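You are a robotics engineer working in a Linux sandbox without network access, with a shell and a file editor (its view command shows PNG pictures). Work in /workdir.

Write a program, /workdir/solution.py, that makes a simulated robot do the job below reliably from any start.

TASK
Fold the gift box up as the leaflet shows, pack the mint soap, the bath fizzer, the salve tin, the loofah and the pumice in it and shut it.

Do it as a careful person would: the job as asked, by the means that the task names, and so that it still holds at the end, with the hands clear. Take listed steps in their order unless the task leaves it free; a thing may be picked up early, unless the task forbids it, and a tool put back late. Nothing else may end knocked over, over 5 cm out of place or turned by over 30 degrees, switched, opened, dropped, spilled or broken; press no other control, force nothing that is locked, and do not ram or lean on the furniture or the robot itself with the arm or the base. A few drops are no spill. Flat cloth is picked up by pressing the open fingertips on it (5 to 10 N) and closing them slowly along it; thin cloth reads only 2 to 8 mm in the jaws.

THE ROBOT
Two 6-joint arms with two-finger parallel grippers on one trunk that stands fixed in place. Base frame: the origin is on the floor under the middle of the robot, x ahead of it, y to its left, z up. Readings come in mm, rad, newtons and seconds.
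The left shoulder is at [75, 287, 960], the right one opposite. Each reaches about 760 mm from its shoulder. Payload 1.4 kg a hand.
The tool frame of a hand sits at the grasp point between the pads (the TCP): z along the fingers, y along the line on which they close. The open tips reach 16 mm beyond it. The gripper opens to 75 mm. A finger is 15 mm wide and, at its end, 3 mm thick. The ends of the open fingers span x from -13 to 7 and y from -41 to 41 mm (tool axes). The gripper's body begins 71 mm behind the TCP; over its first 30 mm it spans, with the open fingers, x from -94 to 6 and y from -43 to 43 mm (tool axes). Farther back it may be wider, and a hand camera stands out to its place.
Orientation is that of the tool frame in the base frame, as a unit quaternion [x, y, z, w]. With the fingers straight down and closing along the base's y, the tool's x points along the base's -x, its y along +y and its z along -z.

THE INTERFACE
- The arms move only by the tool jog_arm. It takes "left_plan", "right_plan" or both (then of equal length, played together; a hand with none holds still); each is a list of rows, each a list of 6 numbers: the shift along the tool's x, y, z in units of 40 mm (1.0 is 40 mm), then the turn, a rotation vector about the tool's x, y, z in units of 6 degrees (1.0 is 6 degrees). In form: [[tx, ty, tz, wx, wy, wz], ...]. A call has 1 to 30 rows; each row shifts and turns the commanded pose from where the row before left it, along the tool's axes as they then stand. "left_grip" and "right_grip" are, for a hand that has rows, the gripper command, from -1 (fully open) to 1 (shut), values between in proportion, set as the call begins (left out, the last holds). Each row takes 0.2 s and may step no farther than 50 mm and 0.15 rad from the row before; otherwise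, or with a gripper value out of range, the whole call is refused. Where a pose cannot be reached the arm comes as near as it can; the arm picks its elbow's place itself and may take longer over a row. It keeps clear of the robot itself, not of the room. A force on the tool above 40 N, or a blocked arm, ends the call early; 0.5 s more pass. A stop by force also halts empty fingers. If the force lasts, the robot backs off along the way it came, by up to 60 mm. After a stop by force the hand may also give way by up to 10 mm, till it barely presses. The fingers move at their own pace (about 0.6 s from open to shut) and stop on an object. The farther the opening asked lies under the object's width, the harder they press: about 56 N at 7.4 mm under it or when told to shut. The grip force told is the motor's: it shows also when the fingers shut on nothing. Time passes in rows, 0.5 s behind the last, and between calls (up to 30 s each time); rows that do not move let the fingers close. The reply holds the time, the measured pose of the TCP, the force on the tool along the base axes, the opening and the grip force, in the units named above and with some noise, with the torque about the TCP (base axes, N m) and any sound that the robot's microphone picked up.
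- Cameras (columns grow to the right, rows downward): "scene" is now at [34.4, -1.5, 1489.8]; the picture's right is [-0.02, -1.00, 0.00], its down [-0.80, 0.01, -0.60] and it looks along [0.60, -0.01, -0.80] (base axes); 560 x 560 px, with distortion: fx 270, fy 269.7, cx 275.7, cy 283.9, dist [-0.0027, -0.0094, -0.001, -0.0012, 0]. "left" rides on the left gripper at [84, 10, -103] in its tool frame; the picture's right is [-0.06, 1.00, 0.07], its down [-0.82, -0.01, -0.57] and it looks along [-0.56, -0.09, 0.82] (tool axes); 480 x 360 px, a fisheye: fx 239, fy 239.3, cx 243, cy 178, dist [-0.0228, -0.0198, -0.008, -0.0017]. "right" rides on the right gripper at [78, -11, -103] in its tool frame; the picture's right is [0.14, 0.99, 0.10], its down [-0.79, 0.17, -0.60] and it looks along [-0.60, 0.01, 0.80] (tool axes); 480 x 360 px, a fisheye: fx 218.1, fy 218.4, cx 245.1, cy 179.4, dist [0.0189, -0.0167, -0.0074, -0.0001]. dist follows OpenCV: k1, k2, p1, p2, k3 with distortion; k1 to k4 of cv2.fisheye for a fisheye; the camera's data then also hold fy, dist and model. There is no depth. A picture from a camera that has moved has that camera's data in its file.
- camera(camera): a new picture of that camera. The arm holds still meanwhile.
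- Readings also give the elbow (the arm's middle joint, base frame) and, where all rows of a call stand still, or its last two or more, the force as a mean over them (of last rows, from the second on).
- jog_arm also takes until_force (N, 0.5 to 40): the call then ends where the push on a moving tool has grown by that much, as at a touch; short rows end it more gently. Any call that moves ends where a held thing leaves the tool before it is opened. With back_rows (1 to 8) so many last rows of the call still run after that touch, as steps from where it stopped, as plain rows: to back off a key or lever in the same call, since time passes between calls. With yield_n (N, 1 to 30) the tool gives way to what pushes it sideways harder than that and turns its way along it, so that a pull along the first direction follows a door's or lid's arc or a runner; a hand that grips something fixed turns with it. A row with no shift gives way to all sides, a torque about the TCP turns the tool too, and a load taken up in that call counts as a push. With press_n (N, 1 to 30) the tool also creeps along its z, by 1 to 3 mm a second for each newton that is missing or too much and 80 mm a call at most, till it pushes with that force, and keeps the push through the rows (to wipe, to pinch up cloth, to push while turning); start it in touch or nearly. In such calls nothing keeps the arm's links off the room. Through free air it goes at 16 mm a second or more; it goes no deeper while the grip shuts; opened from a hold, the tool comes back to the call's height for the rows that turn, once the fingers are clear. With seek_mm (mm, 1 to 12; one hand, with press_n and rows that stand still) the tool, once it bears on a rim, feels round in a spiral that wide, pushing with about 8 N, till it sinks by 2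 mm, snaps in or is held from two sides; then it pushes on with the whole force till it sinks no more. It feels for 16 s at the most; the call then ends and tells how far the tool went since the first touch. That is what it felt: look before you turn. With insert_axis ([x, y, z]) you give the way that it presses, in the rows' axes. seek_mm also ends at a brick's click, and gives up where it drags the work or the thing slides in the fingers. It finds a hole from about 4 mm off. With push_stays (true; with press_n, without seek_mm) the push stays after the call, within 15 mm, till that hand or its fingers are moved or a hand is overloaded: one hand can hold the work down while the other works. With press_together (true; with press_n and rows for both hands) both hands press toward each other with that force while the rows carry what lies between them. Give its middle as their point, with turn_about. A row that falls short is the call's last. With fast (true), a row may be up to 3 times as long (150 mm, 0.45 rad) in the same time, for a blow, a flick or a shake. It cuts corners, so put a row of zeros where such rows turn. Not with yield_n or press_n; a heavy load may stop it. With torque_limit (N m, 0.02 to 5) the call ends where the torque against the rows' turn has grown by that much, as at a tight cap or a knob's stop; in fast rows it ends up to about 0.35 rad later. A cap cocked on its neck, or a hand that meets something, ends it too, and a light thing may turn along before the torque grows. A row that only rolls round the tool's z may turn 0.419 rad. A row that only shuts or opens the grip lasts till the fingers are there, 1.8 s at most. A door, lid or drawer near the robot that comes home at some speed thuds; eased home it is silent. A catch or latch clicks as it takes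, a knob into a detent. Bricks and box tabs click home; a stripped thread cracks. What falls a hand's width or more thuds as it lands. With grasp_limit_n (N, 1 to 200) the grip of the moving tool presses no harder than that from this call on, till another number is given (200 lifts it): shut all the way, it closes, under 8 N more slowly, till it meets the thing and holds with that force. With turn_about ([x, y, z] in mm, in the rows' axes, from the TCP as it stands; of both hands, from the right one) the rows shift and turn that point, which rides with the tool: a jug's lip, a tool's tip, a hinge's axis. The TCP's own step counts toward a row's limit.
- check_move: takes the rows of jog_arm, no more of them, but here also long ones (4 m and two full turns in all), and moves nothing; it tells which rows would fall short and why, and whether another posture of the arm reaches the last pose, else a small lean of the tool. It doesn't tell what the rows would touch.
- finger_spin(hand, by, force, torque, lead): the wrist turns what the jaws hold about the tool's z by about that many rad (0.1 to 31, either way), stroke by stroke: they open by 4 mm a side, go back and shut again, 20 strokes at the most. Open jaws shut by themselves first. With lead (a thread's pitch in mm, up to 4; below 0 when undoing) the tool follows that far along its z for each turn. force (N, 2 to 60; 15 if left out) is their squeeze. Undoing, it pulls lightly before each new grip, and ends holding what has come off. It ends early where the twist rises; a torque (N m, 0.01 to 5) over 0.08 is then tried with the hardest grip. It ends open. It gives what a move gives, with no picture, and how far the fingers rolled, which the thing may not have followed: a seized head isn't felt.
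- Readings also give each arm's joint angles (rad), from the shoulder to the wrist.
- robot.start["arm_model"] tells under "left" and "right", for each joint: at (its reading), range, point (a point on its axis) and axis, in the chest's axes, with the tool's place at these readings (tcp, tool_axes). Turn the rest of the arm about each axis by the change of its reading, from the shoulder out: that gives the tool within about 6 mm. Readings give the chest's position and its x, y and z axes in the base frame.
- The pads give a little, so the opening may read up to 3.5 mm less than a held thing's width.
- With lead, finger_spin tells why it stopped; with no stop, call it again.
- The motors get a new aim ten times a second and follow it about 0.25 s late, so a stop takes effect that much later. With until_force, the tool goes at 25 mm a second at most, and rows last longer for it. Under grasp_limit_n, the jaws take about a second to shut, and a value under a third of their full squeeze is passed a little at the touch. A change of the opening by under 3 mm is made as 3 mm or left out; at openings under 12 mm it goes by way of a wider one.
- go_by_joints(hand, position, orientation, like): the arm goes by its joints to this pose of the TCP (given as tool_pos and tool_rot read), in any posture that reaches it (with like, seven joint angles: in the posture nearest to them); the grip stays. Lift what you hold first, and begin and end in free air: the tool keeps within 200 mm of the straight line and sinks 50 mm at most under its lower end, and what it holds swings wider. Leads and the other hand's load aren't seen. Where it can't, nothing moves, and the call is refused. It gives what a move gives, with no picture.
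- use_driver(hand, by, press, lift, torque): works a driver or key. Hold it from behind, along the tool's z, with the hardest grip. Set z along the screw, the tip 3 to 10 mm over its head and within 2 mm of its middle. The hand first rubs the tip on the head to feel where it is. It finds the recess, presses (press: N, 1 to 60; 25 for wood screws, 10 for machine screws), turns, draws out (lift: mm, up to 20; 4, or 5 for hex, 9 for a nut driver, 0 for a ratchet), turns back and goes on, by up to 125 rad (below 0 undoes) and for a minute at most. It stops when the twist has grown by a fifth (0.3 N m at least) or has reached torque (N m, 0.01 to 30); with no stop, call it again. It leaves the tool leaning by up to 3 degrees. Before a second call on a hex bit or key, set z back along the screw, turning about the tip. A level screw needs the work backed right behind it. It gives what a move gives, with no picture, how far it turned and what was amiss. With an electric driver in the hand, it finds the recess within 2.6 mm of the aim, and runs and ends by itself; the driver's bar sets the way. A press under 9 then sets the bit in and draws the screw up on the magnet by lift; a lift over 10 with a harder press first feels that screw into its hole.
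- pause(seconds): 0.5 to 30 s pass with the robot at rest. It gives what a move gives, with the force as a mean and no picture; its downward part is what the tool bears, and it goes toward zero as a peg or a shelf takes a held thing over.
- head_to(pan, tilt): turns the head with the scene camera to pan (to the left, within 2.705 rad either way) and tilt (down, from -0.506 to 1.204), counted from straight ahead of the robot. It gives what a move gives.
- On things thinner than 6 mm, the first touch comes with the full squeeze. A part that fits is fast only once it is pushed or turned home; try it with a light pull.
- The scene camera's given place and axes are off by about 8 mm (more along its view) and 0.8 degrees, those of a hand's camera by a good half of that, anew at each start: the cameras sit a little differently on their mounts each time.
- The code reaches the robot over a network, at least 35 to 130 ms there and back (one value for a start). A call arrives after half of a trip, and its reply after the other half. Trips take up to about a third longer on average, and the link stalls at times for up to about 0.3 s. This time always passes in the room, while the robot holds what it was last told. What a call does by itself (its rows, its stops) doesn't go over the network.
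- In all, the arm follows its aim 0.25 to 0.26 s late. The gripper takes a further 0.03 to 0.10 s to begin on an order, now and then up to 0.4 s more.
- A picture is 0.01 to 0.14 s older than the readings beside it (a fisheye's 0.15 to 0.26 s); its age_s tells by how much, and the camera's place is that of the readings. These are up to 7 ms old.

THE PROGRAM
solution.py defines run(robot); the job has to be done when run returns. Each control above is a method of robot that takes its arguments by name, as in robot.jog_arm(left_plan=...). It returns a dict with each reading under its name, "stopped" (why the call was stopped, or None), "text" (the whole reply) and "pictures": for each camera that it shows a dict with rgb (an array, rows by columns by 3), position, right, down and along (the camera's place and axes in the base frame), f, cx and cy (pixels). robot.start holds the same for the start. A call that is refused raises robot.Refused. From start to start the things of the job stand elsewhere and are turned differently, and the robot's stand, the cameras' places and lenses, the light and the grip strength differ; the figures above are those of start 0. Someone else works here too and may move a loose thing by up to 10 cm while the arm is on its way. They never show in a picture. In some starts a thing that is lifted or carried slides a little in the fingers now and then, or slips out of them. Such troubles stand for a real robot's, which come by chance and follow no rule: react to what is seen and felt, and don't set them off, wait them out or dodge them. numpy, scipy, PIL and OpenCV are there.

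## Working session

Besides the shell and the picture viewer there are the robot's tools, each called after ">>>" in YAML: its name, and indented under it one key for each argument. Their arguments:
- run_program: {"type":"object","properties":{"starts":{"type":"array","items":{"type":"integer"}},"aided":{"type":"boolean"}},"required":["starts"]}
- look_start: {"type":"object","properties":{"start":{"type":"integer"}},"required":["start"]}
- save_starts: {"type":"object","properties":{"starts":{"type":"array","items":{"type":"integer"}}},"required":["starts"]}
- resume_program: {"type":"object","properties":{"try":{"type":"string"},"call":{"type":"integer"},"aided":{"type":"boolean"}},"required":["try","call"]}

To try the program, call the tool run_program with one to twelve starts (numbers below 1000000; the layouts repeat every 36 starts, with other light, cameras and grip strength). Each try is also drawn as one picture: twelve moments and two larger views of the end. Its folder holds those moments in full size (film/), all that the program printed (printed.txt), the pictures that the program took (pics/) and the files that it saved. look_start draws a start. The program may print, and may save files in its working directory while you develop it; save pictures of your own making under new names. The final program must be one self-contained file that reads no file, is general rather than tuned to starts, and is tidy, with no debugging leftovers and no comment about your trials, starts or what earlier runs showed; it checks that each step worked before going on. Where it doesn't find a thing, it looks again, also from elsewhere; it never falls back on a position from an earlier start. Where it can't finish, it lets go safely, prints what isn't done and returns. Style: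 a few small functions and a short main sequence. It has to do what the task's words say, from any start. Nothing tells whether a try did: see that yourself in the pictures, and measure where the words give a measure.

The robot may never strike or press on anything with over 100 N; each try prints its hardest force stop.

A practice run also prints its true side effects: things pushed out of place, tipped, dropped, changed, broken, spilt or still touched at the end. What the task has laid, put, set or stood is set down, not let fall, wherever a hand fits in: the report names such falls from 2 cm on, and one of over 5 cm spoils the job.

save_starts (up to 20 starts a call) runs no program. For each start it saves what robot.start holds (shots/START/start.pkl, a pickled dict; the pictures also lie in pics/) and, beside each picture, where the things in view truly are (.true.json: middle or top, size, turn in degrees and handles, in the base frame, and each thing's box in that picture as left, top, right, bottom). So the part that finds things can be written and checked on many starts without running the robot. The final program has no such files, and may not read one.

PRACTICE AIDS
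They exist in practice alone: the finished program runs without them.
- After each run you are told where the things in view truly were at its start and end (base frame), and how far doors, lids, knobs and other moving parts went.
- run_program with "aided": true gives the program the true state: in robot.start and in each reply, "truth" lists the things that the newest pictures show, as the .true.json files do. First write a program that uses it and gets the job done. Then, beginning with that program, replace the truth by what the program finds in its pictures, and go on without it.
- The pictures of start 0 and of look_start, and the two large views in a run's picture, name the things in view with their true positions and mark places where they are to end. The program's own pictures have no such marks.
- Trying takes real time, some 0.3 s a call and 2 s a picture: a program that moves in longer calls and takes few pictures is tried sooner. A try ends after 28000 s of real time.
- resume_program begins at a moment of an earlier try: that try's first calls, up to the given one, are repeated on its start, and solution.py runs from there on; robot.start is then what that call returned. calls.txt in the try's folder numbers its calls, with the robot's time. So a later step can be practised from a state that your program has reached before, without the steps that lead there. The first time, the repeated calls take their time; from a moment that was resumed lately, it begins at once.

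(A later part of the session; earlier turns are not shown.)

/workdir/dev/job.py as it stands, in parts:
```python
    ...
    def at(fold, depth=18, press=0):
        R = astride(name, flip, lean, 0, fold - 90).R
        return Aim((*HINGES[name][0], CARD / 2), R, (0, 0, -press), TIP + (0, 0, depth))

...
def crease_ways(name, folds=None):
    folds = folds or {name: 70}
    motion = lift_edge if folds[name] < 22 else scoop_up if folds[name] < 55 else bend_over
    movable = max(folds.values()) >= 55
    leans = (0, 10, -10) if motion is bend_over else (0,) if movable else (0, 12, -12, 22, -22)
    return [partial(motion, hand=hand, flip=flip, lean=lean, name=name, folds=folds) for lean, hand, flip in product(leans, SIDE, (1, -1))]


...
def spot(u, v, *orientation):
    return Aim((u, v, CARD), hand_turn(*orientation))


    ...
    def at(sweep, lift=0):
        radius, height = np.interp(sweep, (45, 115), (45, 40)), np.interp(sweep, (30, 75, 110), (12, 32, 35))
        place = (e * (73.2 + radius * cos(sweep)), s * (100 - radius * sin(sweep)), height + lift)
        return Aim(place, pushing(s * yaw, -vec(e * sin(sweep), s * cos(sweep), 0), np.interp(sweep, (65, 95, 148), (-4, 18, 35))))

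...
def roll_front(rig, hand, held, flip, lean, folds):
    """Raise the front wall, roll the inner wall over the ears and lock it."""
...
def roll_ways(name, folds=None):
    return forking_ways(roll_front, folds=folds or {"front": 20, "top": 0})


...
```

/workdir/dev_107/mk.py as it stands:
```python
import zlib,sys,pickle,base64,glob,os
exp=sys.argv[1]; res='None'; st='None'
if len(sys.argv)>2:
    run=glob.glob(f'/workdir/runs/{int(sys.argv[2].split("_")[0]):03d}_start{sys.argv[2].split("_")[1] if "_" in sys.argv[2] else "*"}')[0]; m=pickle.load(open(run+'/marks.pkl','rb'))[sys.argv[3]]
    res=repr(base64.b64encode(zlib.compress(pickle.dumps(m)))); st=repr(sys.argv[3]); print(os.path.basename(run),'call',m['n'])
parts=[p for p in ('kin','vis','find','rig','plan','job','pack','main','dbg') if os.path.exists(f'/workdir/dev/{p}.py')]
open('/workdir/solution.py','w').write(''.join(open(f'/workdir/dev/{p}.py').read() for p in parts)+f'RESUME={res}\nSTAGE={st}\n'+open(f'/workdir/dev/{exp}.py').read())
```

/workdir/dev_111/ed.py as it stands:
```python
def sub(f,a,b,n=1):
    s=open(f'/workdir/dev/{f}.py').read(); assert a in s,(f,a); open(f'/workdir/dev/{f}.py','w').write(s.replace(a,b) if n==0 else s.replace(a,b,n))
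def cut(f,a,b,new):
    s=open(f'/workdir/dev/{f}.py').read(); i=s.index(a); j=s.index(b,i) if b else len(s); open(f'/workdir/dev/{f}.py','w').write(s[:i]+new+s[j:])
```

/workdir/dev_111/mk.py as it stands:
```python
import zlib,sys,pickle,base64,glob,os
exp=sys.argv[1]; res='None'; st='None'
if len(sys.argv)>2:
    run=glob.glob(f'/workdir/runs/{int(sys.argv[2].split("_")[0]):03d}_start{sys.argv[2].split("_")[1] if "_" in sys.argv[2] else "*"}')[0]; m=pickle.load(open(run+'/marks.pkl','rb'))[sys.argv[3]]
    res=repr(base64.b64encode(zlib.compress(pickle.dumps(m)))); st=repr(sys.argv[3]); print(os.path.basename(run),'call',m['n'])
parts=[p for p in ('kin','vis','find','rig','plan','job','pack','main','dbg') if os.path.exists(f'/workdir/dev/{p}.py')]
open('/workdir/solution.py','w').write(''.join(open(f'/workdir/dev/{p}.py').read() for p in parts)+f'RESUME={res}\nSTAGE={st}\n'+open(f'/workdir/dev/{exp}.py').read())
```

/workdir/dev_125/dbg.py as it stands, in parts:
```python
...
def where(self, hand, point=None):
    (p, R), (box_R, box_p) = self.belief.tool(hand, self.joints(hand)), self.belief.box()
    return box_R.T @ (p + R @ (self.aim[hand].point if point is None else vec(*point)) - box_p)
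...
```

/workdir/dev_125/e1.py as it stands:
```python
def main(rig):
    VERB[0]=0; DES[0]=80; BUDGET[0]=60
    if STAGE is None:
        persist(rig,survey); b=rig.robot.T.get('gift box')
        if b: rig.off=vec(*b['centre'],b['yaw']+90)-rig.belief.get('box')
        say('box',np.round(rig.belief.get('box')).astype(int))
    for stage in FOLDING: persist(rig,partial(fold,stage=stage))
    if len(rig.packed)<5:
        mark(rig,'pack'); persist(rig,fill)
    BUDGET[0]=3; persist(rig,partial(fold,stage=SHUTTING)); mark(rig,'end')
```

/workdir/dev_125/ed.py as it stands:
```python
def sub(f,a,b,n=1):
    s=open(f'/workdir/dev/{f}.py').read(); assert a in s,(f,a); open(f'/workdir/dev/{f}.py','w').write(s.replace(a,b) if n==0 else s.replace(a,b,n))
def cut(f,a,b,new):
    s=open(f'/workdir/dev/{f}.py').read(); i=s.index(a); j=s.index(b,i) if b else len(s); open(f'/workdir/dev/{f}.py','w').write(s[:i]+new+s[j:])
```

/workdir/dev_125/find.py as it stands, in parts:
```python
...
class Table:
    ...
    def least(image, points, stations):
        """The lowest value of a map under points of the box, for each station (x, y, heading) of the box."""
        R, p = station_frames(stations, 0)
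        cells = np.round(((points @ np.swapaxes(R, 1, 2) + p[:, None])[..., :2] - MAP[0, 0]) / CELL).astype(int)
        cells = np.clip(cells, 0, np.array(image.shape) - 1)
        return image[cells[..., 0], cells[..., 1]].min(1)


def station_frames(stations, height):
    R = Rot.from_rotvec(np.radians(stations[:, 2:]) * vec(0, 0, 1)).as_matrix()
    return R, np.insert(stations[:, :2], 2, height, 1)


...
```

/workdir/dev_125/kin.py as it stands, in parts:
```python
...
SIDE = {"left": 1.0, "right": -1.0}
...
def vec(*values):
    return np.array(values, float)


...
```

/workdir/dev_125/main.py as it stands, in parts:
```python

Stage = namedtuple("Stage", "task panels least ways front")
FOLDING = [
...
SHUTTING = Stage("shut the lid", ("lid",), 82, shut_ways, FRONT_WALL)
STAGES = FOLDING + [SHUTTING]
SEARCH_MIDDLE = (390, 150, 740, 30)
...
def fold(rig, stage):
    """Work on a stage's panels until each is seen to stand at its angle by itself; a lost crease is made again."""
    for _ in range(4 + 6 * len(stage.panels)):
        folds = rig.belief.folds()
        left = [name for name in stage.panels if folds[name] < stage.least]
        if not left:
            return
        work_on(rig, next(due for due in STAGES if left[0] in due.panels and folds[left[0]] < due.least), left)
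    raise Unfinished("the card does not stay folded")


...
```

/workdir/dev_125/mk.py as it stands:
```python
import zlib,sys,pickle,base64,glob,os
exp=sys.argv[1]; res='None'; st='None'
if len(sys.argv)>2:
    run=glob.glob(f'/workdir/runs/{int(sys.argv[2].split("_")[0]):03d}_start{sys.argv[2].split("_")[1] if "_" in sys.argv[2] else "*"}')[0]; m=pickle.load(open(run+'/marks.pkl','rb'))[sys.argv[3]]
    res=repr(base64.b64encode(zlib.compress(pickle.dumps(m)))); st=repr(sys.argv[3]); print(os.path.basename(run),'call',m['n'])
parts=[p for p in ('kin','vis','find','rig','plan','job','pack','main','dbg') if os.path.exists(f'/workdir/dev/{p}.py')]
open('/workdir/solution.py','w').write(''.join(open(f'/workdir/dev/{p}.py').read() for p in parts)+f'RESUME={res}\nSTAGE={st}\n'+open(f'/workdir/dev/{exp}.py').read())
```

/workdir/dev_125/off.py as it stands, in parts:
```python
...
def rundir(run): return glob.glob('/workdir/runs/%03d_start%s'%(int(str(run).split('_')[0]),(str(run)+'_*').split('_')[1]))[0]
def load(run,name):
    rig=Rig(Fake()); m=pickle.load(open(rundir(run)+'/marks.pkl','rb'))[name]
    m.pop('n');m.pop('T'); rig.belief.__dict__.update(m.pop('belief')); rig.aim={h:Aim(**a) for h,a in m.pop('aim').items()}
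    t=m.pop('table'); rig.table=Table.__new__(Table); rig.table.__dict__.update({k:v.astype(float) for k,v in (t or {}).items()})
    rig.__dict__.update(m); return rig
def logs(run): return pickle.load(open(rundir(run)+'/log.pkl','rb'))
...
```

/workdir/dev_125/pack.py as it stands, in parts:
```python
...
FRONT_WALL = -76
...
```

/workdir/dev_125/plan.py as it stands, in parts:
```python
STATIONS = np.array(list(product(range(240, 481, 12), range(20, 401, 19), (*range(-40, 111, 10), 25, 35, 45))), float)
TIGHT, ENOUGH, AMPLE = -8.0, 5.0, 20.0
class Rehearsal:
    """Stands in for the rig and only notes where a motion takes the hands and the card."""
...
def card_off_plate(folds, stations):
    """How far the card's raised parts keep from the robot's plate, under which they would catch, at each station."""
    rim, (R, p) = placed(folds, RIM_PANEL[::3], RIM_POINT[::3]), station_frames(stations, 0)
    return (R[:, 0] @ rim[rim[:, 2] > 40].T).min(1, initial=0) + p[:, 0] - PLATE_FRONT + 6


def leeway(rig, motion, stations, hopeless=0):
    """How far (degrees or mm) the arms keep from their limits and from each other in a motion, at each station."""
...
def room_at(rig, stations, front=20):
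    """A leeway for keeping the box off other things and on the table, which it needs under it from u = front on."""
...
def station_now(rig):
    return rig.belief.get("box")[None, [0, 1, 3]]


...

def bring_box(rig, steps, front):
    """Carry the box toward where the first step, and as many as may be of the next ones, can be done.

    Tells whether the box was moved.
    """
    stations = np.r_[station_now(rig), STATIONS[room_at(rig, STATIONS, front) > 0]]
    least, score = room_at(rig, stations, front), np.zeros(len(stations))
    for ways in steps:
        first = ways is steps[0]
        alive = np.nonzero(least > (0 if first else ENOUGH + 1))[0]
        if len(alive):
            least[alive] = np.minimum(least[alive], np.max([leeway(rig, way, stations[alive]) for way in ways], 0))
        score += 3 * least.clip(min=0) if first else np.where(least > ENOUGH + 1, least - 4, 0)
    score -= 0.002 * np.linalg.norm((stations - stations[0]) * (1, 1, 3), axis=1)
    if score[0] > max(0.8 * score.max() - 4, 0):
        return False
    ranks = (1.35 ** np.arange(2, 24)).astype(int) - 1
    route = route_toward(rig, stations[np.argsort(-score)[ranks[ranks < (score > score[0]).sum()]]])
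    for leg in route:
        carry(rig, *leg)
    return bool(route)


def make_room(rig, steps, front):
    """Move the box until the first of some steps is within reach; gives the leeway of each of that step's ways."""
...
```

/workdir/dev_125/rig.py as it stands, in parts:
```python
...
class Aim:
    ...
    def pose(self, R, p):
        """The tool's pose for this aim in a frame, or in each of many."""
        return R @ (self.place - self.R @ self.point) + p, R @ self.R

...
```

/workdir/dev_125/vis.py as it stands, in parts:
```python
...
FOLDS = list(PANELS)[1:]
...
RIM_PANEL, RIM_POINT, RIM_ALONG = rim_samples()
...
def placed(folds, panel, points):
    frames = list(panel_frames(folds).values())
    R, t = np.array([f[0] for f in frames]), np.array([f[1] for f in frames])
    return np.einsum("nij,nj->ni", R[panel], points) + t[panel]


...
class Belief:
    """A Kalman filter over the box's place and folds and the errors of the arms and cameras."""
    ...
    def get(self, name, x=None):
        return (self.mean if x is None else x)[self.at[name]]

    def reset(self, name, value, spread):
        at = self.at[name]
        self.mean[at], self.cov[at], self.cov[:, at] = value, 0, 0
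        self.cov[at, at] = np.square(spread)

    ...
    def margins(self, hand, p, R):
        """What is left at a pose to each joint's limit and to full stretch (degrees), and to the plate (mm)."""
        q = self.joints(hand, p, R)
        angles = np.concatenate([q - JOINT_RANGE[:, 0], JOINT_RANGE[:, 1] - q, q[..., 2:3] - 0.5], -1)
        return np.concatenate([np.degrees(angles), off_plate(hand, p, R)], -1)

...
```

```bash
cd /workdir && cat > /tmp/r7.py <<'E'
exec(open('/workdir/dev/off.py').read())
rig=load('126_19985','388'); rig.belief.mean=logs('126_19985')[-2]['after'].copy()
folds=rig.belief.folds()
G=np.array(list(product(range(240,481,12),range(134,401,12),range(20,121,5))),float)
room=room_at(rig,G,-72); S=G[room>=5]; R,p=station_frames(S,rig.belief.get('box')[2])
N=['q%dlo'%i for i in range(1,7)]+['q%dhi'%i for i in range(1,7)]+['stretch']+['plate%d'%i for i in range(20)]
for hand,flip,lean in product(['right'],(1,-1),(0,10,20,27,33)):
    r=Rehearsal(lambda r:roll_front(r,hand,spot(25,0),flip,lean,folds),folds)
    aims=[s[hand] for b,s in zip(r.scenes,r.scenes[1:]) if hand in s and s[hand] is not b.get(hand)]
    M=np.array([rig.belief.margins(hand,*a.pose(R,p)) for a in aims]); l=M.min((0,2)); k=l.argmax()
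    print(hand,flip,lean,S[k],'%.0f'%l[k],[(i,aims[i].place.round().astype(int).tolist(),N[M[i,k].argmin()],round(M[i,k].min())) for i in np.argsort(M[:,k].min(1))[:4]])
E
python3 /tmp/r7.py
```

```text
right 1 0 [276. 254. 115.] -23 [(np.int64(25), [-80, 45, 8], 'stretch', -23), (np.int64(24), [-81, 45, 18], 'stretch', -21), (np.int64(26), [-72, 45, 8], 'stretch', -20), (np.int64(0), [-150, 185, 110], 'plate11', -20)]
right 1 10 [300. 254. 120.] 2 [(np.int64(25), [-80, 45, 8], 'stretch', 2), (np.int64(24), [-81, 45, 18], 'stretch', 6), (np.int64(26), [-72, 45, 8], 'stretch', 8), (np.int64(27), [-72, 45, 105], 'stretch', 12)]
right 1 20 [480. 134. 115.] 24 [(np.int64(11), [-170, 45, 115], 'stretch', 24), (np.int64(12), [-167, 45, 115], 'stretch', 24), (np.int64(27), [-72, 45, 105], 'stretch', 25), (np.int64(1), [-186, 45, 110], 'stretch', 26)]
right 1 27 [480. 134. 115.] 41 [(np.int64(11), [-170, 45, 115], 'stretch', 41), (np.int64(27), [-72, 45, 105], 'stretch', 41), (np.int64(12), [-167, 45, 115], 'stretch', 42), (np.int64(1), [-186, 45, 110], 'stretch', 43)]
right 1 33 [468. 146. 120.] 50 [(np.int64(11), [-170, 45, 115], 'stretch', 50), (np.int64(12), [-167, 45, 115], 'stretch', 50), (np.int64(27), [-72, 45, 105], 'stretch', 51), (np.int64(1), [-186, 45, 110], 'stretch', 51)]
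right -1 0 [288. 254.  70.] -8 [(np.int64(0), [-150, -185, 110], 'stretch', -8), (np.int64(25), [-80, -45, 8], 'stretch', -7), (np.int64(17), [-105, -45, 83], 'plate16', -1), (np.int64(14), [-167, -45, 54], 'plate16', -1)]
right -1 10 [288. 254.  65.] -8 [(np.int64(25), [-80, -45, 8], 'stretch', -8), (np.int64(0), [-150, -185, 110], 'stretch', -6), (np.int64(17), [-105, -45, 83], 'plate16', -2), (np.int64(14), [-167, -45, 54], 'plate16', 1)]
right -1 20 [288. 254.  60.] -2 [(np.int64(17), [-105, -45, 83], 'plate16', -2), (np.int64(0), [-150, -185, 110], 'q4hi', -2), (np.int64(25), [-80, -45, 8], 'stretch', 2), (np.int64(2), [-186, -45, 10], 'plate16', 4)]
right -1 27 [312. 254.  50.] 3 [(np.int64(17), [-105, -45, 83], 'plate16', 3), (np.int64(0), [-150, -185, 110], 'q4hi', 9), (np.int64(25), [-80, -45, 8], 'stretch', 10), (np.int64(16), [-131, -45, 70], 'plate16', 11)]
right -1 33 [300. 254.  50.] 7 [(np.int64(17), [-105, -45, 83], 'plate16', 7), (np.int64(0), [-150, -185, 110], 'q4hi', 9), (np.int64(2), [-186, -45, 10], 'plate16', 10), (np.int64(15), [-150, -45, 56], 'plate16', 10)]
```

```bash
cd /workdir && cat > /tmp/r8.py <<'E'
exec(open('/workdir/dev/off.py').read())
G=np.array(list(product(range(270,400,6),range(200,300,6),np.arange(35,66,2.5))),float)
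for run,mk in (('126_19985','388'),('109_113','491'),('108_77',None),('105_41',None),('101_5',None)):
    M=pickle.load(open(rundir(run)+'/marks.pkl','rb')); rig=load(run,mk or list(M)[0])
    for k,v in {'front': 16, 'top': 0, 'inner': 0, 'back': 0, 'lid': 0, 'flap': 0, 'left side': 88, 'left front ear': 82, 'left back ear': 88, 'left wing': 0, 'right side': 92, 'right front ear': 86, 'right back ear': 100, 'right wing': 0}.items(): rig.belief.reset(k,v,1)
    folds=rig.belief.folds(); room=room_at(rig,G,-72); S=G[room>0]; room=room[room>0]
    lee=np.array([leeway(rig,w,S,TIGHT) for w in roll_ways('front',folds)]); best=lee.max(0); sc=np.minimum(best,room)
    rim = placed(rig.belief.folds(), RIM_PANEL[::3], RIM_POINT[::3]); clear=rig.table.least(rig.table.clear, rim, S)
    print(run,(sc>0).sum(),[(S[k].astype(int).tolist(),round(best[k]),round(clear[k]),int(lee[:,k].argmax())) for k in np.argsort(-sc)[:4]])
    for st in ([300,254,50],[324,248,50],[336,248,55]):
        st=vec(*st)[None]; print('  ',st,[round(leeway(rig,w,st,-99)[0]) for w in roll_ways('front',folds)[15:18]+roll_ways('front',folds)[21:]],[round(card_off_plate({**folds,'front':f},st)[0]) for f in (16,28,46)],round(rig.table.least(rig.table.clear, rim, st)[0]))
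E
python3 /tmp/r8.py; python3 - <<'E'
import json,glob
t=json.load(open(glob.glob('/workdir/shots/5/pics/*scene*.true.json')[0])); t=t if isinstance(t,list) else t.get('things',t)
for x in t:
    if 'gift box' not in x['name']: print({k:v for k,v in x.items() if k in('name','centre','size','yaw','tilt')})
E
```

```text
126_19985 13 [([342, 230, 50], 3, -16, 11), ([342, 236, 50], 2, -16, 11), ([336, 230, 47], 1, -16, 11), ([336, 236, 47], 1, -17, 11)]
   [[300. 254.  50.]] [-75, -48, -32, -75, -48, -32] [19, -32, -20] 12
   [[324. 248.  50.]] [-72, -29, -10, -72, -29, -10] [43, -8, 4] -4
   [[336. 248.  55.]] [-75, -27, -20, -75, -27, -25] [55, 11, 22] -4
109_113 16 [([342, 236, 50], 3, -12, 11), ([342, 236, 47], 7, -16, 17), ([342, 242, 47], 7, -16, 17), ([342, 230, 47], 7, -16, 17)]
   [[300. 254.  50.]] [-76, -49, -32, -76, -49, -32] [19, -32, -20] 8
   [[324. 248.  50.]] [-73, -30, -11, -73, -30, -11] [43, -8, 4] 4
   [[336. 248.  55.]] [-76, -27, -19, -76, -27, -24] [55, 11, 22] -8
108_77 18 [([342, 236, 50], 2, -16, 11), ([342, 230, 50], 3, -17, 11), ([342, 230, 47], 7, -19, 17), ([336, 242, 47], 1, -17, 11)]
   [[300. 254.  50.]] [-73, -48, -32, -73, -48, -32] [19, -32, -20] 12
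   [[324. 248.  50.]] [-71, -29, -9, -71, -29, -9] [43, -8, 4] -4
   [[336. 248.  55.]] [-74, -27, -21, -74, -27, -26] [55, 11, 22] -4
105_41 15 [([342, 236, 50], 3, -16, 11), ([336, 230, 47], 1, -16, 11), ([336, 236, 47], 1, -16, 11), ([336, 242, 47], 1, -19, 11)]
   [[300. 254.  50.]] [-75, -48, -32, -75, -48, -32] [19, -32, -20] 12
   [[324. 248.  50.]] [-71, -29, -10, -71, -29, -10] [43, -8, 4] 4
   [[336. 248.  55.]] [-74, -27, -20, -74, -27, -24] [55, 11, 22] -4
{'name': 'mint soap', 'centre': [224.0, -80.0, 756.0], 'size': [56.0, 38.0, 20.0], 'yaw': 29.0, 'tilt': 0}
{'name': 'bath fizzer', 'centre': [299.0, -80.0, 757.0], 'size': [44.0, 44.0, 22.0], 'yaw': 23.0, 'tilt': 0}
{'name': 'salve tin', 'centre': [287.0, -11.0, 756.0], 'size': [41.0, 41.0, 20.0], 'yaw': -37.0, 'tilt': 0}
{'name': 'loofah', 'centre': [221.0, -18.0, 759.0]}
{'name': 'pumice', 'centre': [358.0, -37.0, 757.0], 'size': [58.0, 39.0, 21.0], 'yaw': 7.0, 'tilt': 0}
{'name': 'treats board', 'centre': [290.0, -31.0, 742.0], 'size': [158.0, 233.0, 9.0], 'yaw': 94.0, 'tilt': 0}Traceback (most recent call last):
  File "/tmp/r8.py", line 4, in <module>
    M=pickle.load(open(rundir(run)+'/marks.pkl','rb')); rig=load(run,mk or list(M)[0])
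                                                                           ~~~~~~~^^^
IndexError: list index out of range
```

View /workdir/runs/109_start113/film.png

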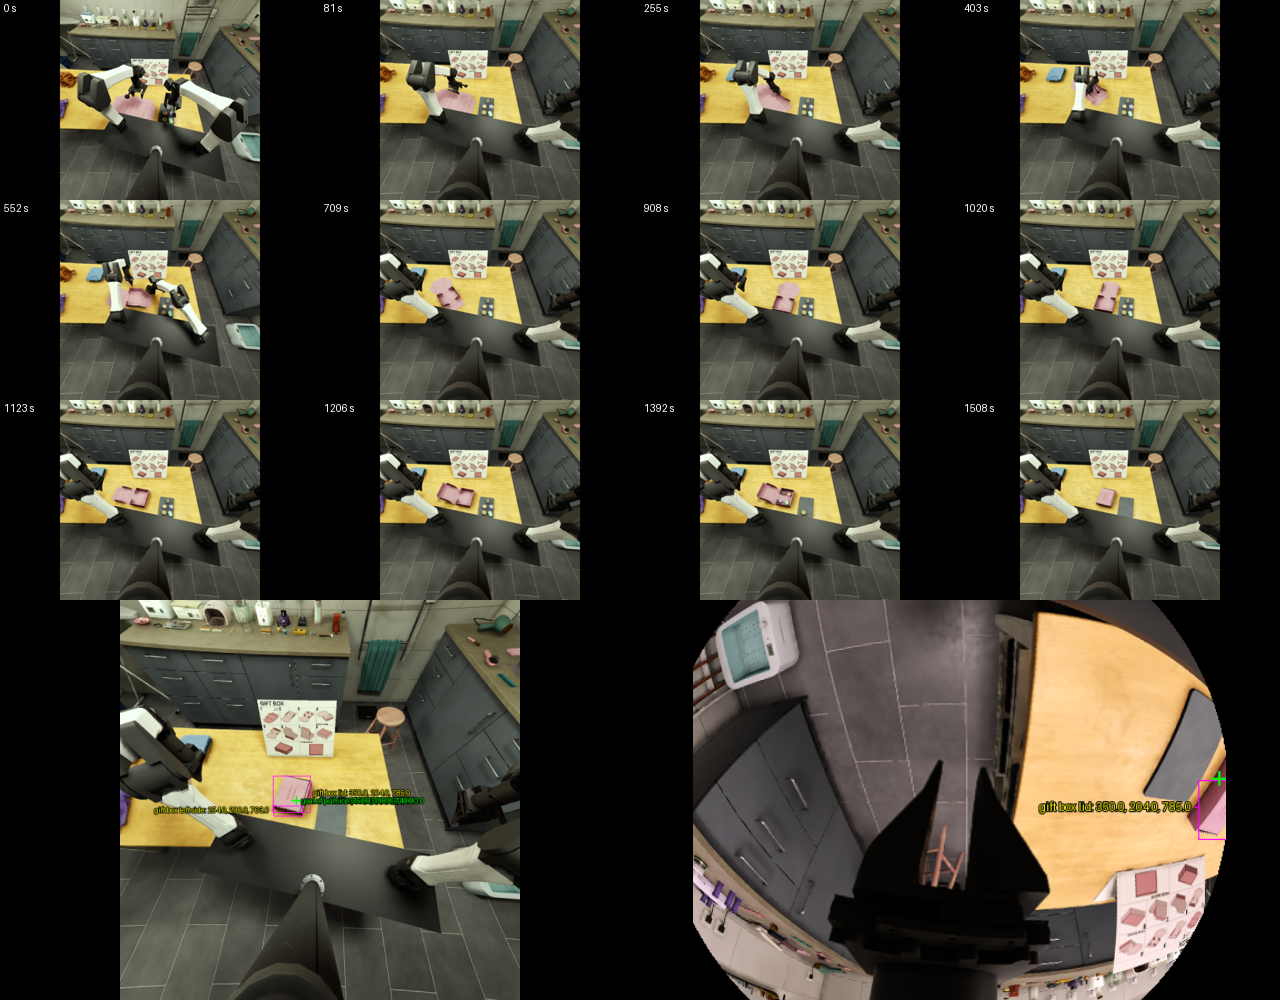

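```bash
cd /workdir && cat > /tmp/r9.py <<'E'
exec(open('/workdir/dev/off.py').read())
rig=load('126_19985','388'); rig.belief.mean=logs('126_19985')[-2]['after'].copy(); folds=rig.belief.folds()
rim = placed(folds, RIM_PANEL[::3], RIM_POINT[::3])
room=room_at(rig,STATIONS,-72); S=STATIONS[room>0]
def solo(hand,flip,lean,S,keep):
    def m(r):
        roll_front(r,hand,spot(25,-10*flip,105*flip,20,34*flip),flip,lean,folds)
        r.scenes=[{h:a for h,a in s.items() if h in keep} for s in r.scenes]
    return leeway(rig,m,S,-30)
N=['q%dlo'%i for i in range(1,7)]+['q%dhi'%i for i in range(1,7)]+['stretch']+['plate%d'%i for i in range(20)]
for lean in (20,27,33):
    l=solo('right',-1,lean,S,['right'])
    for k in np.nonzero(l>-3)[0]:
        r=Rehearsal(lambda r:roll_front(r,'right',spot(25,10,-105,20,-34),-1,lean,folds),folds); R,p=station_frames(S[[k]],737)
        aims=[s['left'] for b,s in zip(r.scenes,r.scenes[1:]) if 'left' in s and s['left'] is not b.get('left')]
        M=np.array([rig.belief.margins('left',*a.pose(R,p))[0] for a in aims]); i=M.min(1).argmin()
        print(lean,S[k],'fork %.0f'%l[k],'holder %.0f'%solo('right',-1,lean,S[[k]],['left'])[0],aims[i].place,N[M[i].argmin()],'both %.0f'%solo('right',-1,lean,S[[k]],SIDE)[0],'clear %.0f'%rig.table.least(rig.table.clear, rim, S[[k]])[0])
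E
python3 /tmp/r9.py
```

```text
20 [336. 229.  50.] fork 4 holder -3 [-57. 100. 113.] plate7 both -3 clear -16
20 [336. 229.  45.] fork -2 holder -2 [-57. 100. 113.] plate7 both -2 clear -16
20 [336. 248.  45.] fork -2 holder -2 [-57. 100. 113.] plate7 both -2 clear -23
27 [336. 229.  50.] fork 4 holder -3 [-57. 100. 113.] plate7 both -3 clear -16
27 [336. 229.  45.] fork -2 holder -2 [-57. 100. 113.] plate7 both -2 clear -16
27 [336. 248.  45.] fork -2 holder -2 [-57. 100. 113.] plate7 both -2 clear -23
33 [336. 229.  50.] fork 0 holder -3 [-57. 100. 113.] plate7 both -3 clear -16
33 [336. 229.  45.] fork -2 holder -2 [-57. 100. 113.] plate7 both -2 clear -16
33 [336. 248.  45.] fork -2 holder -2 [-57. 100. 113.] plate7 both -2 clear -23
```

```bash
cd /workdir && cat > /tmp/sc.py <<'E'
import pickle,glob,numpy as np,re,sys
rows=[]
for f in sorted(glob.glob('/workdir/runs/1*/trace.pkl')):
    if int(f.split('/')[-2][:3])<102: continue
    T=pickle.load(open(f,'rb'))
    for i,e in enumerate(T):
        if 'at(-15, 30, lift=8)' in e['at'][1] and abs(e['aim'][0])<20:
            k='left side' if e['aim'][1]>0 else 'right side'
            def B(e):
                m=re.findall(r'-?\d+',e['box'].split(']')[0]); return int(m[1]) if m else np.nan
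            ok='at(30, 3, 3, 3)' in T[i+1]['at'][1]
            rows.append((T[i-1]['folds'].get(k,0),f.split('/')[-2].replace('start',''),e['h'][0]+k[0],e['folds'].get(k,0),B(e)-B(T[i-1]),e['w'],ok))
for r in sorted(rows)[:26]: print('%.0f %s %s ->%.0f slid %.0f w%.0f %s'%r)
print(len(rows),[r for r in rows if not r[-1]])
E
python3 /tmp/sc.py
```

```text
17 108_57 lr ->22 slid 18 w24 True
18 109_113 lr ->28 slid 16 w21 False
18 117_71 lr ->46 slid 19 w11 True
19 106_58 ll ->25 slid -21 w22 True
20 103_41 ll ->29 slid -18 w20 False
20 103_41 lr ->31 slid 17 w19 False
20 106_36 lr ->54 slid 20 w8 True
21 126_19985 lr ->37 slid 18 w15 False
22 103_29 ll ->39 slid -8 w20 True
23 108_64 lr ->32 slid 19 w19 True
23 108_72 lr ->54 slid 18 w9 True
23 108_77 lr ->42 slid 17 w15 False
24 109_42 lr ->36 slid 18 w19 True
24 108_64 ll ->40 slid -19 w16 True
25 103_29 lr ->34 slid 17 w20 True
25 106_36 ll ->44 slid -15 w18 True
25 106_53 ll ->46 slid -19 w14 True
25 106_43 lr ->46 slid 15 w14 True
26 108_72 ll ->55 slid -21 w11 True
26 106_37 lr ->44 slid 17 w15 True
27 106_53 lr ->40 slid 16 w19 True
27 103_28 lr ->70 slid 16 w3 True
27 106_58 lr ->40 slid 14 w19 True
27 106_43 ll ->39 slid -18 w18 True
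27 126_19985 ll ->50 slid -22 w14 True
27 103_31 lr ->42 slid 15 w17 True
60 [(20.0, '103_41', 'lr', 30.8, 17, 18.7, False), (19.8, '103_41', 'll', 29.0, -18, 20.0, False), (23.4, '108_77', 'lr', 41.8, 17, 14.8, False), (18.4, '109_113', 'lr', 28.4, 16, 20.6, False), (21.0, '126_19985', 'lr', 36.8, 18, 15.2, False)]
```

```bash
cd /workdir && python3 - <<'E'
exec(open('dev/ed.py').read())
cut('plan','def bring_box(rig, steps, front):','    score -= 0.002','''def merits(rig, steps, stations, room, grace):
    """How well each station suits the first step, whose poses may be eased by grace, and as many as may be of the next ones."""
    least, score = room.copy(), np.zeros(len(stations))
    for ways in steps:
        first = ways is steps[0]
        alive = np.nonzero(least > (0 if first else ENOUGH + 1))[0]
        if len(alive):
            least[alive] = np.minimum(least[alive], grace + np.max([leeway(rig, way, stations[alive], -grace) for way in ways], 0))
        score += 3 * least.clip(min=0) if first else np.where(least > ENOUGH + 1, least - 4, 0)
    return score


def bring_box(rig, steps, front):
    """Carry the box to a station that suits some steps better than the present one; tells whether it was moved."""
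    stations = np.r_[station_now(rig), STATIONS[room_at(rig, STATIONS, front) > 0]]
    for grace in (0, 6):
        score = merits(rig, steps, stations, room_at(rig, stations, front), grace)
        if score.any():
            break
''')
E
sed -n '/^def merits/,/^def perform/p' dev/plan.py; python3 dev/mk.py e1 126_19985 388
```

```text
def merits(rig, steps, stations, room, grace):
    """How well each station suits the first step, whose poses may be eased by grace, and as many as may be of the next ones."""
    least, score = room.copy(), np.zeros(len(stations))
    for ways in steps:
        first = ways is steps[0]
        alive = np.nonzero(least > (0 if first else ENOUGH + 1))[0]
        if len(alive):
            least[alive] = np.minimum(least[alive], grace + np.max([leeway(rig, way, stations[alive], -grace) for way in ways], 0))
        score += 3 * least.clip(min=0) if first else np.where(least > ENOUGH + 1, least - 4, 0)
    return score


def bring_box(rig, steps, front):
    """Carry the box to a station that suits some steps better than the present one; tells whether it was moved."""
    stations = np.r_[station_now(rig), STATIONS[room_at(rig, STATIONS, front) > 0]]
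    for grace in (0, 6):
        score = merits(rig, steps, stations, room_at(rig, stations, front), grace)
        if score.any():
            break
    score -= 0.002 * np.linalg.norm((stations - stations[0]) * (1, 1, 3), axis=1)
    if score[0] > max(0.8 * score.max() - 4, 0):
        return False
    ranks = (1.35 ** np.arange(2, 24)).astype(int) - 1
    route = route_toward(rig, stations[np.argsort(-score)[ranks[ranks < (score > score[0]).sum()]]])
    for leg in route:
        carry(rig, *leg)
    return bool(route)


def make_room(rig, steps, front):
    """Move the box until the first of some steps is within reach; gives the leeway of each of that step's ways."""
    for wanted in (ENOUGH, 3, 1, 0):
        if min(leeways_here(rig, steps[0]).max(), room_at(rig, station_now(rig), front)[0]) > wanted or not bring_box(rig, steps, front):
            break
    scores = leeways_here(rig, steps[0])
    if scores.max() <= TIGHT:
        raise Unfinished("there is no room to work on the box")
    return scores


def perform(rig, name, steps, front):
126_start19985 call 388
```

>>> resume_program:
  try: "126_start19985"
  call: 388
  aided: true

```text
start 19985: the simulator could not run this start; take another
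```

```bash
cd /workdir && cat runs/127_start19985/log.txt | cut -c1-170
```

```text
cat: runs/127_start19985/log.txt: No such file or directory
```

```bash
cd /workdir && ls runs | tail -3; df -h /workdir | tail -1; cat > /tmp/r10.py <<'E'
exec(open('/workdir/dev/off.py').read())
import time
rig=load('126_19985','388'); rig.belief.mean=logs('126_19985')[-2]['after'].copy(); folds=rig.belief.folds()
def carry(rig,hand,side,grip,station):
    print('carry',hand,side,station); rig.belief.mean[rig.belief.at['box']]=np.insert(station+np.random.normal(size=3)*(3,3,1),2,737.4)
t=time.time(); print(make_room(rig,[roll_ways('front',folds),roll_ways('front'),crease_ways('left wing')],-72).max(),rig.belief.get('box'),time.time()-t)
E
python3 /tmp/r10.py; python3 dev/mk.py e1
```

```text
125_start7598
126_start19985
127_start19985
/dev/vda        252G   15G   67G  19% /
carry left right [336. 248.  50.]
carry left left [336. 248.  50.]
carry left left [336. 248.  50.]
carry left left [336. 248.  50.]
-3.983181002087065 [334.9 246.  737.4  50.1] 12.117873668670654
```

>>> run_program:
  starts: [25205]
  aided: true

```text
start 25205: the program ran to its end; ended at 1631 s after 1034 calls; force stops 1, the hardest at 51 N; side effects: none; picture: runs/128_start25205/film.png
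truly, at the start (base frame, mm): gift box middle [275.0, 277.0, 739.0], turned -4.0 degrees; mint soap middle [224.0, -80.0, 756.0], turned 29.0 degrees; gift box inside top [275.0, 279.0, 740.0], turned -4.0 degrees; bath fizzer middle [299.0, -81.0, 757.0], turned 23.0 degrees; salve tin middle [287.0, -11.0, 756.0], turned -37.0 degrees; loofah middle [221.0, -18.0, 759.0]; pumice middle [358.0, -37.0, 757.0], turned 7.0 degrees; treats board middle [290.0, -31.0, 742.0], turned 94.0 degrees; gift box inner wall middle [265.0, 121.0, 739.0], turned to -0.0 degrees (shut 90.0, open 0.0); gift box wall top middle [267.0, 148.0, 739.0], turned to -0.0 degrees (shut 90.0, open 0.0); gift box front wall middle [269.0, 176.0, 739.0], turned to -0.0 degrees (shut 90.0, open 0.0); gift box right side middle [396.0, 270.0, 739.0], turned to 0.0 degrees (shut 90.0, open 0.0); gift box back wall middle [281.0, 378.0, 739.0], turned to -0.0 degrees (shut 90.0, open 0.0); gift box right front ear middle [389.0, 167.0, 739.0], turned to -0.0 degrees (shut 90.0, open 0.0); gift box left side middle [154.0, 285.0, 739.0], turned to 0.0 degrees (shut 90.0, open 0.0); gift box left front ear middle [148.0, 182.0, 739.0], turned to -0.0 degrees (shut 90.0, open 0.0)
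truly, at the end (base frame, mm): gift box middle [350.0, 198.0, 739.0], turned -3.0 degrees; mint soap middle [295.0, 172.0, 750.0], turned 36.0 degrees; gift box inside top [350.0, 200.0, 740.0], turned -3.0 degrees; bath fizzer middle [302.0, 245.0, 751.0], turned -40.0 degrees; salve tin middle [347.0, 181.0, 750.0], turned -36.0 degrees; loofah middle [403.0, 178.0, 753.0]; pumice middle [407.0, 241.0, 751.0], turned -129.0 degrees; gift box lid flap middle [362.0, 419.0, 862.0], turned to 65.6 degrees (shut 90.0, open 0.0); gift box left lid wing middle [268.0, 369.0, 809.0], turned to 92.9 degrees (shut 90.0, open 0.0); gift box lid middle [360.0, 375.0, 793.0], turned to 38.9 degrees (shut 90.0, open 0.0); gift box right lid wing middle [450.0, 359.0, 809.0], turned to 93.3 degrees (shut 90.0, open 0.0); gift box left back ear middle [285.0, 279.0, 764.0], turned to 82.1 degrees (shut 90.0, open 0.0); gift box back wall middle [355.0, 299.0, 741.0], turned to 5.2 degrees (shut 90.0, open 0.0); gift box right back ear middle [423.0, 268.0, 764.0], turned to 88.3 degrees (shut 90.0, open 0.0); gift box left side middle [253.0, 204.0, 763.0], turned to 89.1 degrees (shut 90.0, open 0.0)
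truly, parts that move: gift box inner wall turns from 90 (shut) to 0 (open) degrees: -0 at the start, -0 to 108.8 on the way, 90.9 at the end; gift box wall top turns from 90 (shut) to 0 (open) degrees: -0 at the start, -0.2 to 98.1 on the way, 88.3 at the end; gift box front wall turns from 90 (shut) to 0 (open) degrees: -0 at the start, -0.8 to 90.9 on the way, 89.4 at the end; gift box right side turns from 90 (shut) to 0 (open) degrees: 0 at the start, 0 to 151.6 on the way, 89.2 at the end; gift box back wall turns from 90 (shut) to 0 (open) degrees: -0 at the start, -1.4 to 19.5 on the way, 5.2 at the end; gift box right front ear turns from 90 (shut) to 0 (open) degrees: -0 at the start, -42.1 to 152.1 on the way, 89.6 at the end; gift box left side turns from 90 (shut) to 0 (open) degrees: 0 at the start, 0 to 140.4 on the way, 89.1 at the end; gift box left front ear turns from 90 (shut) to 0 (open) degrees: -0 at the start, -8.9 to 140.4 on the way, 89.6 at the end
```

```bash
cd /workdir && cat runs/128_start25205/log.txt | cut -c1-170
```

```text
box [274 276 738  86] 
27 lift L rs > rs=15 
44 lift L rs > rs=23 
61 scoop L rs   !! 72  row 6 (left hand): the force on the tool passed its limit at 5 
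RECOVER stopped in row 6 (left ha rs=48 
79 scoop L 12 rs > rs=65 
99 carry lr [288 324  60] > rs=65 
116 bend L 10 rs > rs=90 rfe=-21/-14 rbe=-21/-11 
135 carry lr [384 362  70] >  
153 lift L ls > ls=18 
170 lift L ls > ls=30 
187 scoop L ls > ls=63 
208 carry ll [372 400  50] >  
225 bend L ls   !! 233  row 12 (left hand): the arm was blocked; the commanded pose is 
RECOVER stopped in row 12 (left h ls=71 
240 carry ll [372 400  50] >  
258 bend L ls > ls=84/90 lfe=-1/-12 lbe=-1/-14 rs=87 rfe=-21/-17 rbe=-21 
277 carry ll [408 400  70] >  
295 tuck L lbe 50 > lbe=82/86 
318 carry lr [324 324 100] > lfe=-1/-9 
336 tuck L rfe 100 <s#61:58> > rs=90 rfe=87/94 
359 tuck L rbe 50 <s#65:60> > rbe=88 
382 carry ll [444 267  90] <s#68:57> > ls=84 
399 tuck L lfe 160 > lfe=80/76 
422 tip L front > front=16 
440 carry ll [240 229  10] > lbe=79/86 
457 carry ll [336 248  50] >  
475 roll R 20 ~~ 508 click, click > front=89 top=88/81 inner=91/99 ls=89 lfe=90 rfe=90 ERR [ 17 -15   0   0] 
524 carry ll [252 153  10] <l#87:56> 
RECOVER the box is not where it w  
534 carry ll [264 210   0] >  ERR [-7 12  0  0] 
551 lift L lw > lw=25 ERR [-7  3  0  0] 
569 scoop L lw > lw=65 
589 bend L -10 lw > lw=93 
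610 lift L rw > rw=23 
628 scoop L rw   !! 641 left hand out of reach, approached as far as the arm can row 1 (row 1: the arm can't take that pose from this posture;  > rw=65 
648 bend L -10 rw > rw=94 
668 lift L flap > flap=22 
686 lift L flap > flap=31/35 
703 carry ll [264 172   0] >  ERR [6 4 0 0] 
720 carry lr [336 267  90] <s#121:50> >  
737 scoop L flap > flap=65 
758 tip L back > back=4/12 lid=10/0 
== mark pack 777 t=1219 
778 carry ll [348 210  90] <s#130:52> >  <s#131:53> 
804 take left [-302  138    9] 53x35 y120 s1.04 lean30 mint [ 4 -4  8] y119 put [-29  52]  [-1 -2 -5] y128 <s#136:53> 
838 take left [-251  -21    9] 53x35 y100 s1.02 lean0 pumi [2 1 9] y99 put [ 39 -52]  [ 0 -8 -4] y148 
867 take left [-299   37    9] 47x47 y91 s1.03 lean0 bath [3 2 9] y114 put [39 48]  [ 4 -4 -4] y52 
901 take right [-235  126    9] 47x47 y91 s1.05 lean30 loof [ 5 -8 11] y91 put [-17 -52]  [-3 -6 -2] y90 
934 take left [-226   54    9] 41x41 y90 s1.02 lean0 salv [ 4 -1  8] y54 put [-17   0]  [-1 -2 -5] y56 
958 shut L   !! 979  row 4 (right hand): the held thing left the tool; the commande 
RECOVER something is in the way <s#158:52> lid=37/44 flap=66/72 lbe=82/86 
993 shut L <r#159:51> 
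RECOVER the box is not where it w <s#160:41>  
1003 shut L <r#161:48>   !! 1021  row 4 (right hand): the held thing left the tool; the commande 
RECOVER something is in the way <s#162:44> lid=39/33 
END budget 
```

```bash
cd /workdir && cat > /tmp/eb.py <<'E'
exec(open('/workdir/dev/off.py').read())
rows=[]
for f in sorted(glob.glob('/workdir/runs/1*/trace.pkl')):
    d=os.path.dirname(f)
    if int(f.split('/')[-2][:3])<101: continue
    T=pickle.load(open(f,'rb')); log=open(d+'/log.txt').read() if os.path.exists(d+'/log.txt') else ''
    M=pickle.load(open(d+'/marks.pkl','rb')); ms=sorted(M.values(),key=lambda m:m['n'])
    def bel(n):
        m=[m for m in ms if m['n']>=n]
        if not m: return None
        B=Belief(); B.__dict__.update(m[0]['belief']); return B.folds()
    for m in re.finditer(r'(\d+) tip (\w) back',log):
        n=int(m[1]); E=[e for e in T if n<=e['n']<=n+17]; b=bel(n); a=bel(n+5)
        if not E or not a: continue
        F=E[0]['folds']
        rows.append((min(F.get('left back ear',0),F.get('right back ear',0)),d.split('/')[-1].replace('start',''),F.get('left back ear',0),b['left back ear'],re.findall(r'tuck (\w) lbe (-?\d+)',log),F.get('right back ear',0),b['right back ear'],re.findall(r'tuck (\w) rbe (-?\d+)',log),max(e['folds'].get('back',0) for e in E),E[-1]['folds'].get('back',0),a['back'],E[-1]['folds'].get('lid',0)))
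for r in sorted(rows): print(('%s L %.0f/%.0f %s R %.0f/%.0f %s back max %.0f rest %.0f/%.0f lid %.0f'%r[1:]).replace("'","").replace('[(','').replace(')]','').replace(', ',''))
E
python3 /tmp/eb.py; dev/T 128_25205 295-317 758-775; sed -n '/^def ear_angle/,/^$/p' dev/find.py dev/vis.py
```

```text
128_25205 L 76/86 L50 R 88/92 L50 back max 19 rest 4/12 lid 10
109_113 L 86/98 L25 R 88/95 L50 back max 58 rest 25/26 lid -0
103_35 L 93/101 L0 R 87/98 R25 back max 52 rest 22/22 lid -0
109_44 L 90/96 L25 R 87/93 R50 back max 53 rest 23/24 lid -0
108_57 L 91/97 L25 R 88/93 L50 back max 58 rest 24/24 lid -1
106_37 L 92/95 L0 R 88/95 L50 back max 53 rest 22/23 lid -0
106_39 L 92/100 L0 R 88/99 L50 back max 53 rest 22/23 lid -0
108_64 L 90/91 L25 R 88/98 R25 back max 53 rest 22/23 lid -0
108_72 L 92/100 L0 R 88/97 L50 back max 54 rest 24/24 lid -0
117_71 L 93/101 L0 R 88/93 R25 back max 53 rest 22/27 lid -0
109_47 L 89/98 L25 R 90/95 R0)(R25 back max 52 rest 22/23 lid -0
117_500011 L 92/100 L0 R 89/97 L25 back max 55 rest 23/24 lid -0
103_30 L 90/95 L25 R 89/96 R25 back max 53 rest 22/23 lid -0
106_58 L 89/96 L25 R 94/96 L85 back max 53 rest 23/23 lid -0
109_46 L 90/96 L25 R 89/97 R25 back max 53 rest 22/23 lid -0
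108_38 L 90/95 L25 R 92/101 R0 back max 52 rest 22/23 lid -0
106_36 L 90/101 L0 R 90/98 L50 back max 53 rest 23/23 lid -0
108_75 L 93/100 L0 R 90/100 L50 back max 52 rest 22/24 lid -0
109_45 L 90/95 L25 R 93/98 L85 back max 52 rest 22/23 lid -0
103_29 L 90/99 L0 R 94/99 L85 back max 54 rest 23/24 lid -0
103_29 L 90/100 L0 R 94/99 L85 back max 6 rest 6/5 lid -1
103_29 L 90/100 L0 R 94/99 L85 back max 24 rest 6/6 lid -1
103_29 L 90/100 L0 R 94/99 L85 back max 4 rest 4/4 lid -1
103_29 L 90/100 L0 R 94/99 L85 back max 4 rest 4/4 lid -1
103_29 L 90/101 L0 R 94/99 L85 back max 4 rest 4/4 lid -1
103_29 L 90/101 L0 R 95/99 L85 back max 20 rest 4/4 lid -1
103_29 L 90/101 L0 R 95/99 L85 back max 0 rest 0/0 lid -0
109_42 L 90/99 L0 R 93/98 L85 back max 54 rest 23/23 lid -0
106_43 L 90/96 L0 R 91/97 L50 back max 53 rest 22/22 lid -1
106_53 L 91/101 L0 R 94/102 R0 back max 52 rest 22/23 lid -0
103_31 L 92/101 L0 R 93/101 R0 back max 53 rest 22/23 lid -0
103_31 L 92/101 L0 R 93/101 R0 back max 34 rest 10/9 lid -2
103_31 L 92/101 L0 R 93/101 R0 back max -0 rest -0/-0 lid 0
103_31 L 92/101 L0 R 94/101 R0 back max 0 rest -0/0 lid 0
296 r -160,-60,93 d 2,-2,2 F -9,2,-1 w0  [ 3 -3 -1] 0.6
300 r -160,-60,3 d -8,3,-4 F -2,1,19 w0  [ 0 -1 -1] 0.6
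301 l 104,132,92 d 0,0,-1 F 5,-1,0 w0  [-1 0 -1] 0.6
305 l 104,132,12 d 3,1,3 F 0,-1,4 w0  [-1 -2 -1] 0.5
306 l 34,92,35 d 8,-5,-1 F 0,1,0 w0 ls=66 lbe=145 [-1 -2 0] 0.5 tilt1
308 l 94,61,81 d -1,1,-5 F 4,-2,-2 w0 ls=70 lbe=82 [-1 -2 -1] 0.5
309 l 50,135,38 d 0,2,1 F -1,-1,2 w0  
310 l 50,110,110 d -1,1,-2 F -1,0,0 w0 ls=84 [-1 -3 -1] 0.5
313 l 93,201,202 d -1,1,-4 F -1,0,-2 w0  
314 r -191,-55,92 d 2,-2,-2 F 3,0,-2 w0  
315 r -871,-192,202 d 1,-3,-2 F 2,4,-2 w0  
759 l -25,-97,110 d 1,3,1 F 1,3,-1 w39  [-2 2 -1] -0.5
763 l -25,-97,60 d 0,-1,3 F 0,-1,1 w39  [ 0 1 -1] -0.2
764 l -25,-97,60 d 0,1,0 F -1,0,0 w39  
765 l -25,-97,4 d -1,-2,4 F 0,0,1 w39  
767 l 32,-97,98 d -5,-1,16 F -2,1,5 w2 back=19 lbe=78 [42 -1 85] -1.2 tilt52
769 l -25,-97,4 d 1,0,12 F 4,5,7 w2 back=5 lbe=80 [ 7 0 13] -1.2 tilt10
771 l -25,-97,110 d 3,2,-3 F 0,0,-2 w30  [ 9 2 -1] -2.2
774 l 285,94,202 d -2,1,3 F -3,1,-2 w30 lid=10 
def ear_angle(belief, views, name, likely):
    """An ear's angle; a tucked ear is no part of the box's outline, so it is found by its own edge."""
    angles = np.arange(-24, 106, 2)
    clearness = sum(ear_clearness(belief, view, name, angles) for view in views)
    return angles[np.argmax(clearness * np.where(abs(angles - likely) < 16, 1.15, 1))]
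```

```bash
cd /workdir && python3 - <<'E'
exec(open('dev/ed.py').read())
cut('main','Stage = namedtuple','STAGES = FOLDING','''Stage = namedtuple("Stage", "task panels ways front")
FOLDING = [
    Stage("raise the sides", {"left side": 82, "right side": 82}, crease_ways, -20),
    Stage("tuck in the ears", {name: 89 if "back" in name else 72 for name in FOLDS if "ear" in name}, ear_ways, -20),
    Stage("crease the front wall", {"front": 14}, tip_ways, -115),
    Stage("roll the inner wall over", {"front": 84}, roll_ways, -72),
    Stage("press the tabs home", {"top": 80}, lock_ways, -72),
    Stage("fold the wings", {"left wing": 85, "right wing": 85}, crease_ways, 20),
    Stage("fold the flap", {"flap": 68}, crease_ways, 20),
    Stage("crease the back wall", {"back": 12}, tip_ways, 20),
]
SHUTTING = Stage("shut the lid", {"lid": 82}, shut_ways, FRONT_WALL)
''')
sub('main','left = [name for name in stage.panels if folds[name] < stage.least]','left = [name for name, least in stage.panels.items() if folds[name] < least]')
sub('main','if left[0] in due.panels and folds[left[0]] < due.least)','if folds[left[0]] < due.panels.get(left[0], -180))')
E
grep -n "\.least\b" dev/main.py dev/dbg.py dev/dry*.py dev/e1.py; python3 dev/mk.py e1 128_25205 318
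```

```text
128_start25205 call 318
```

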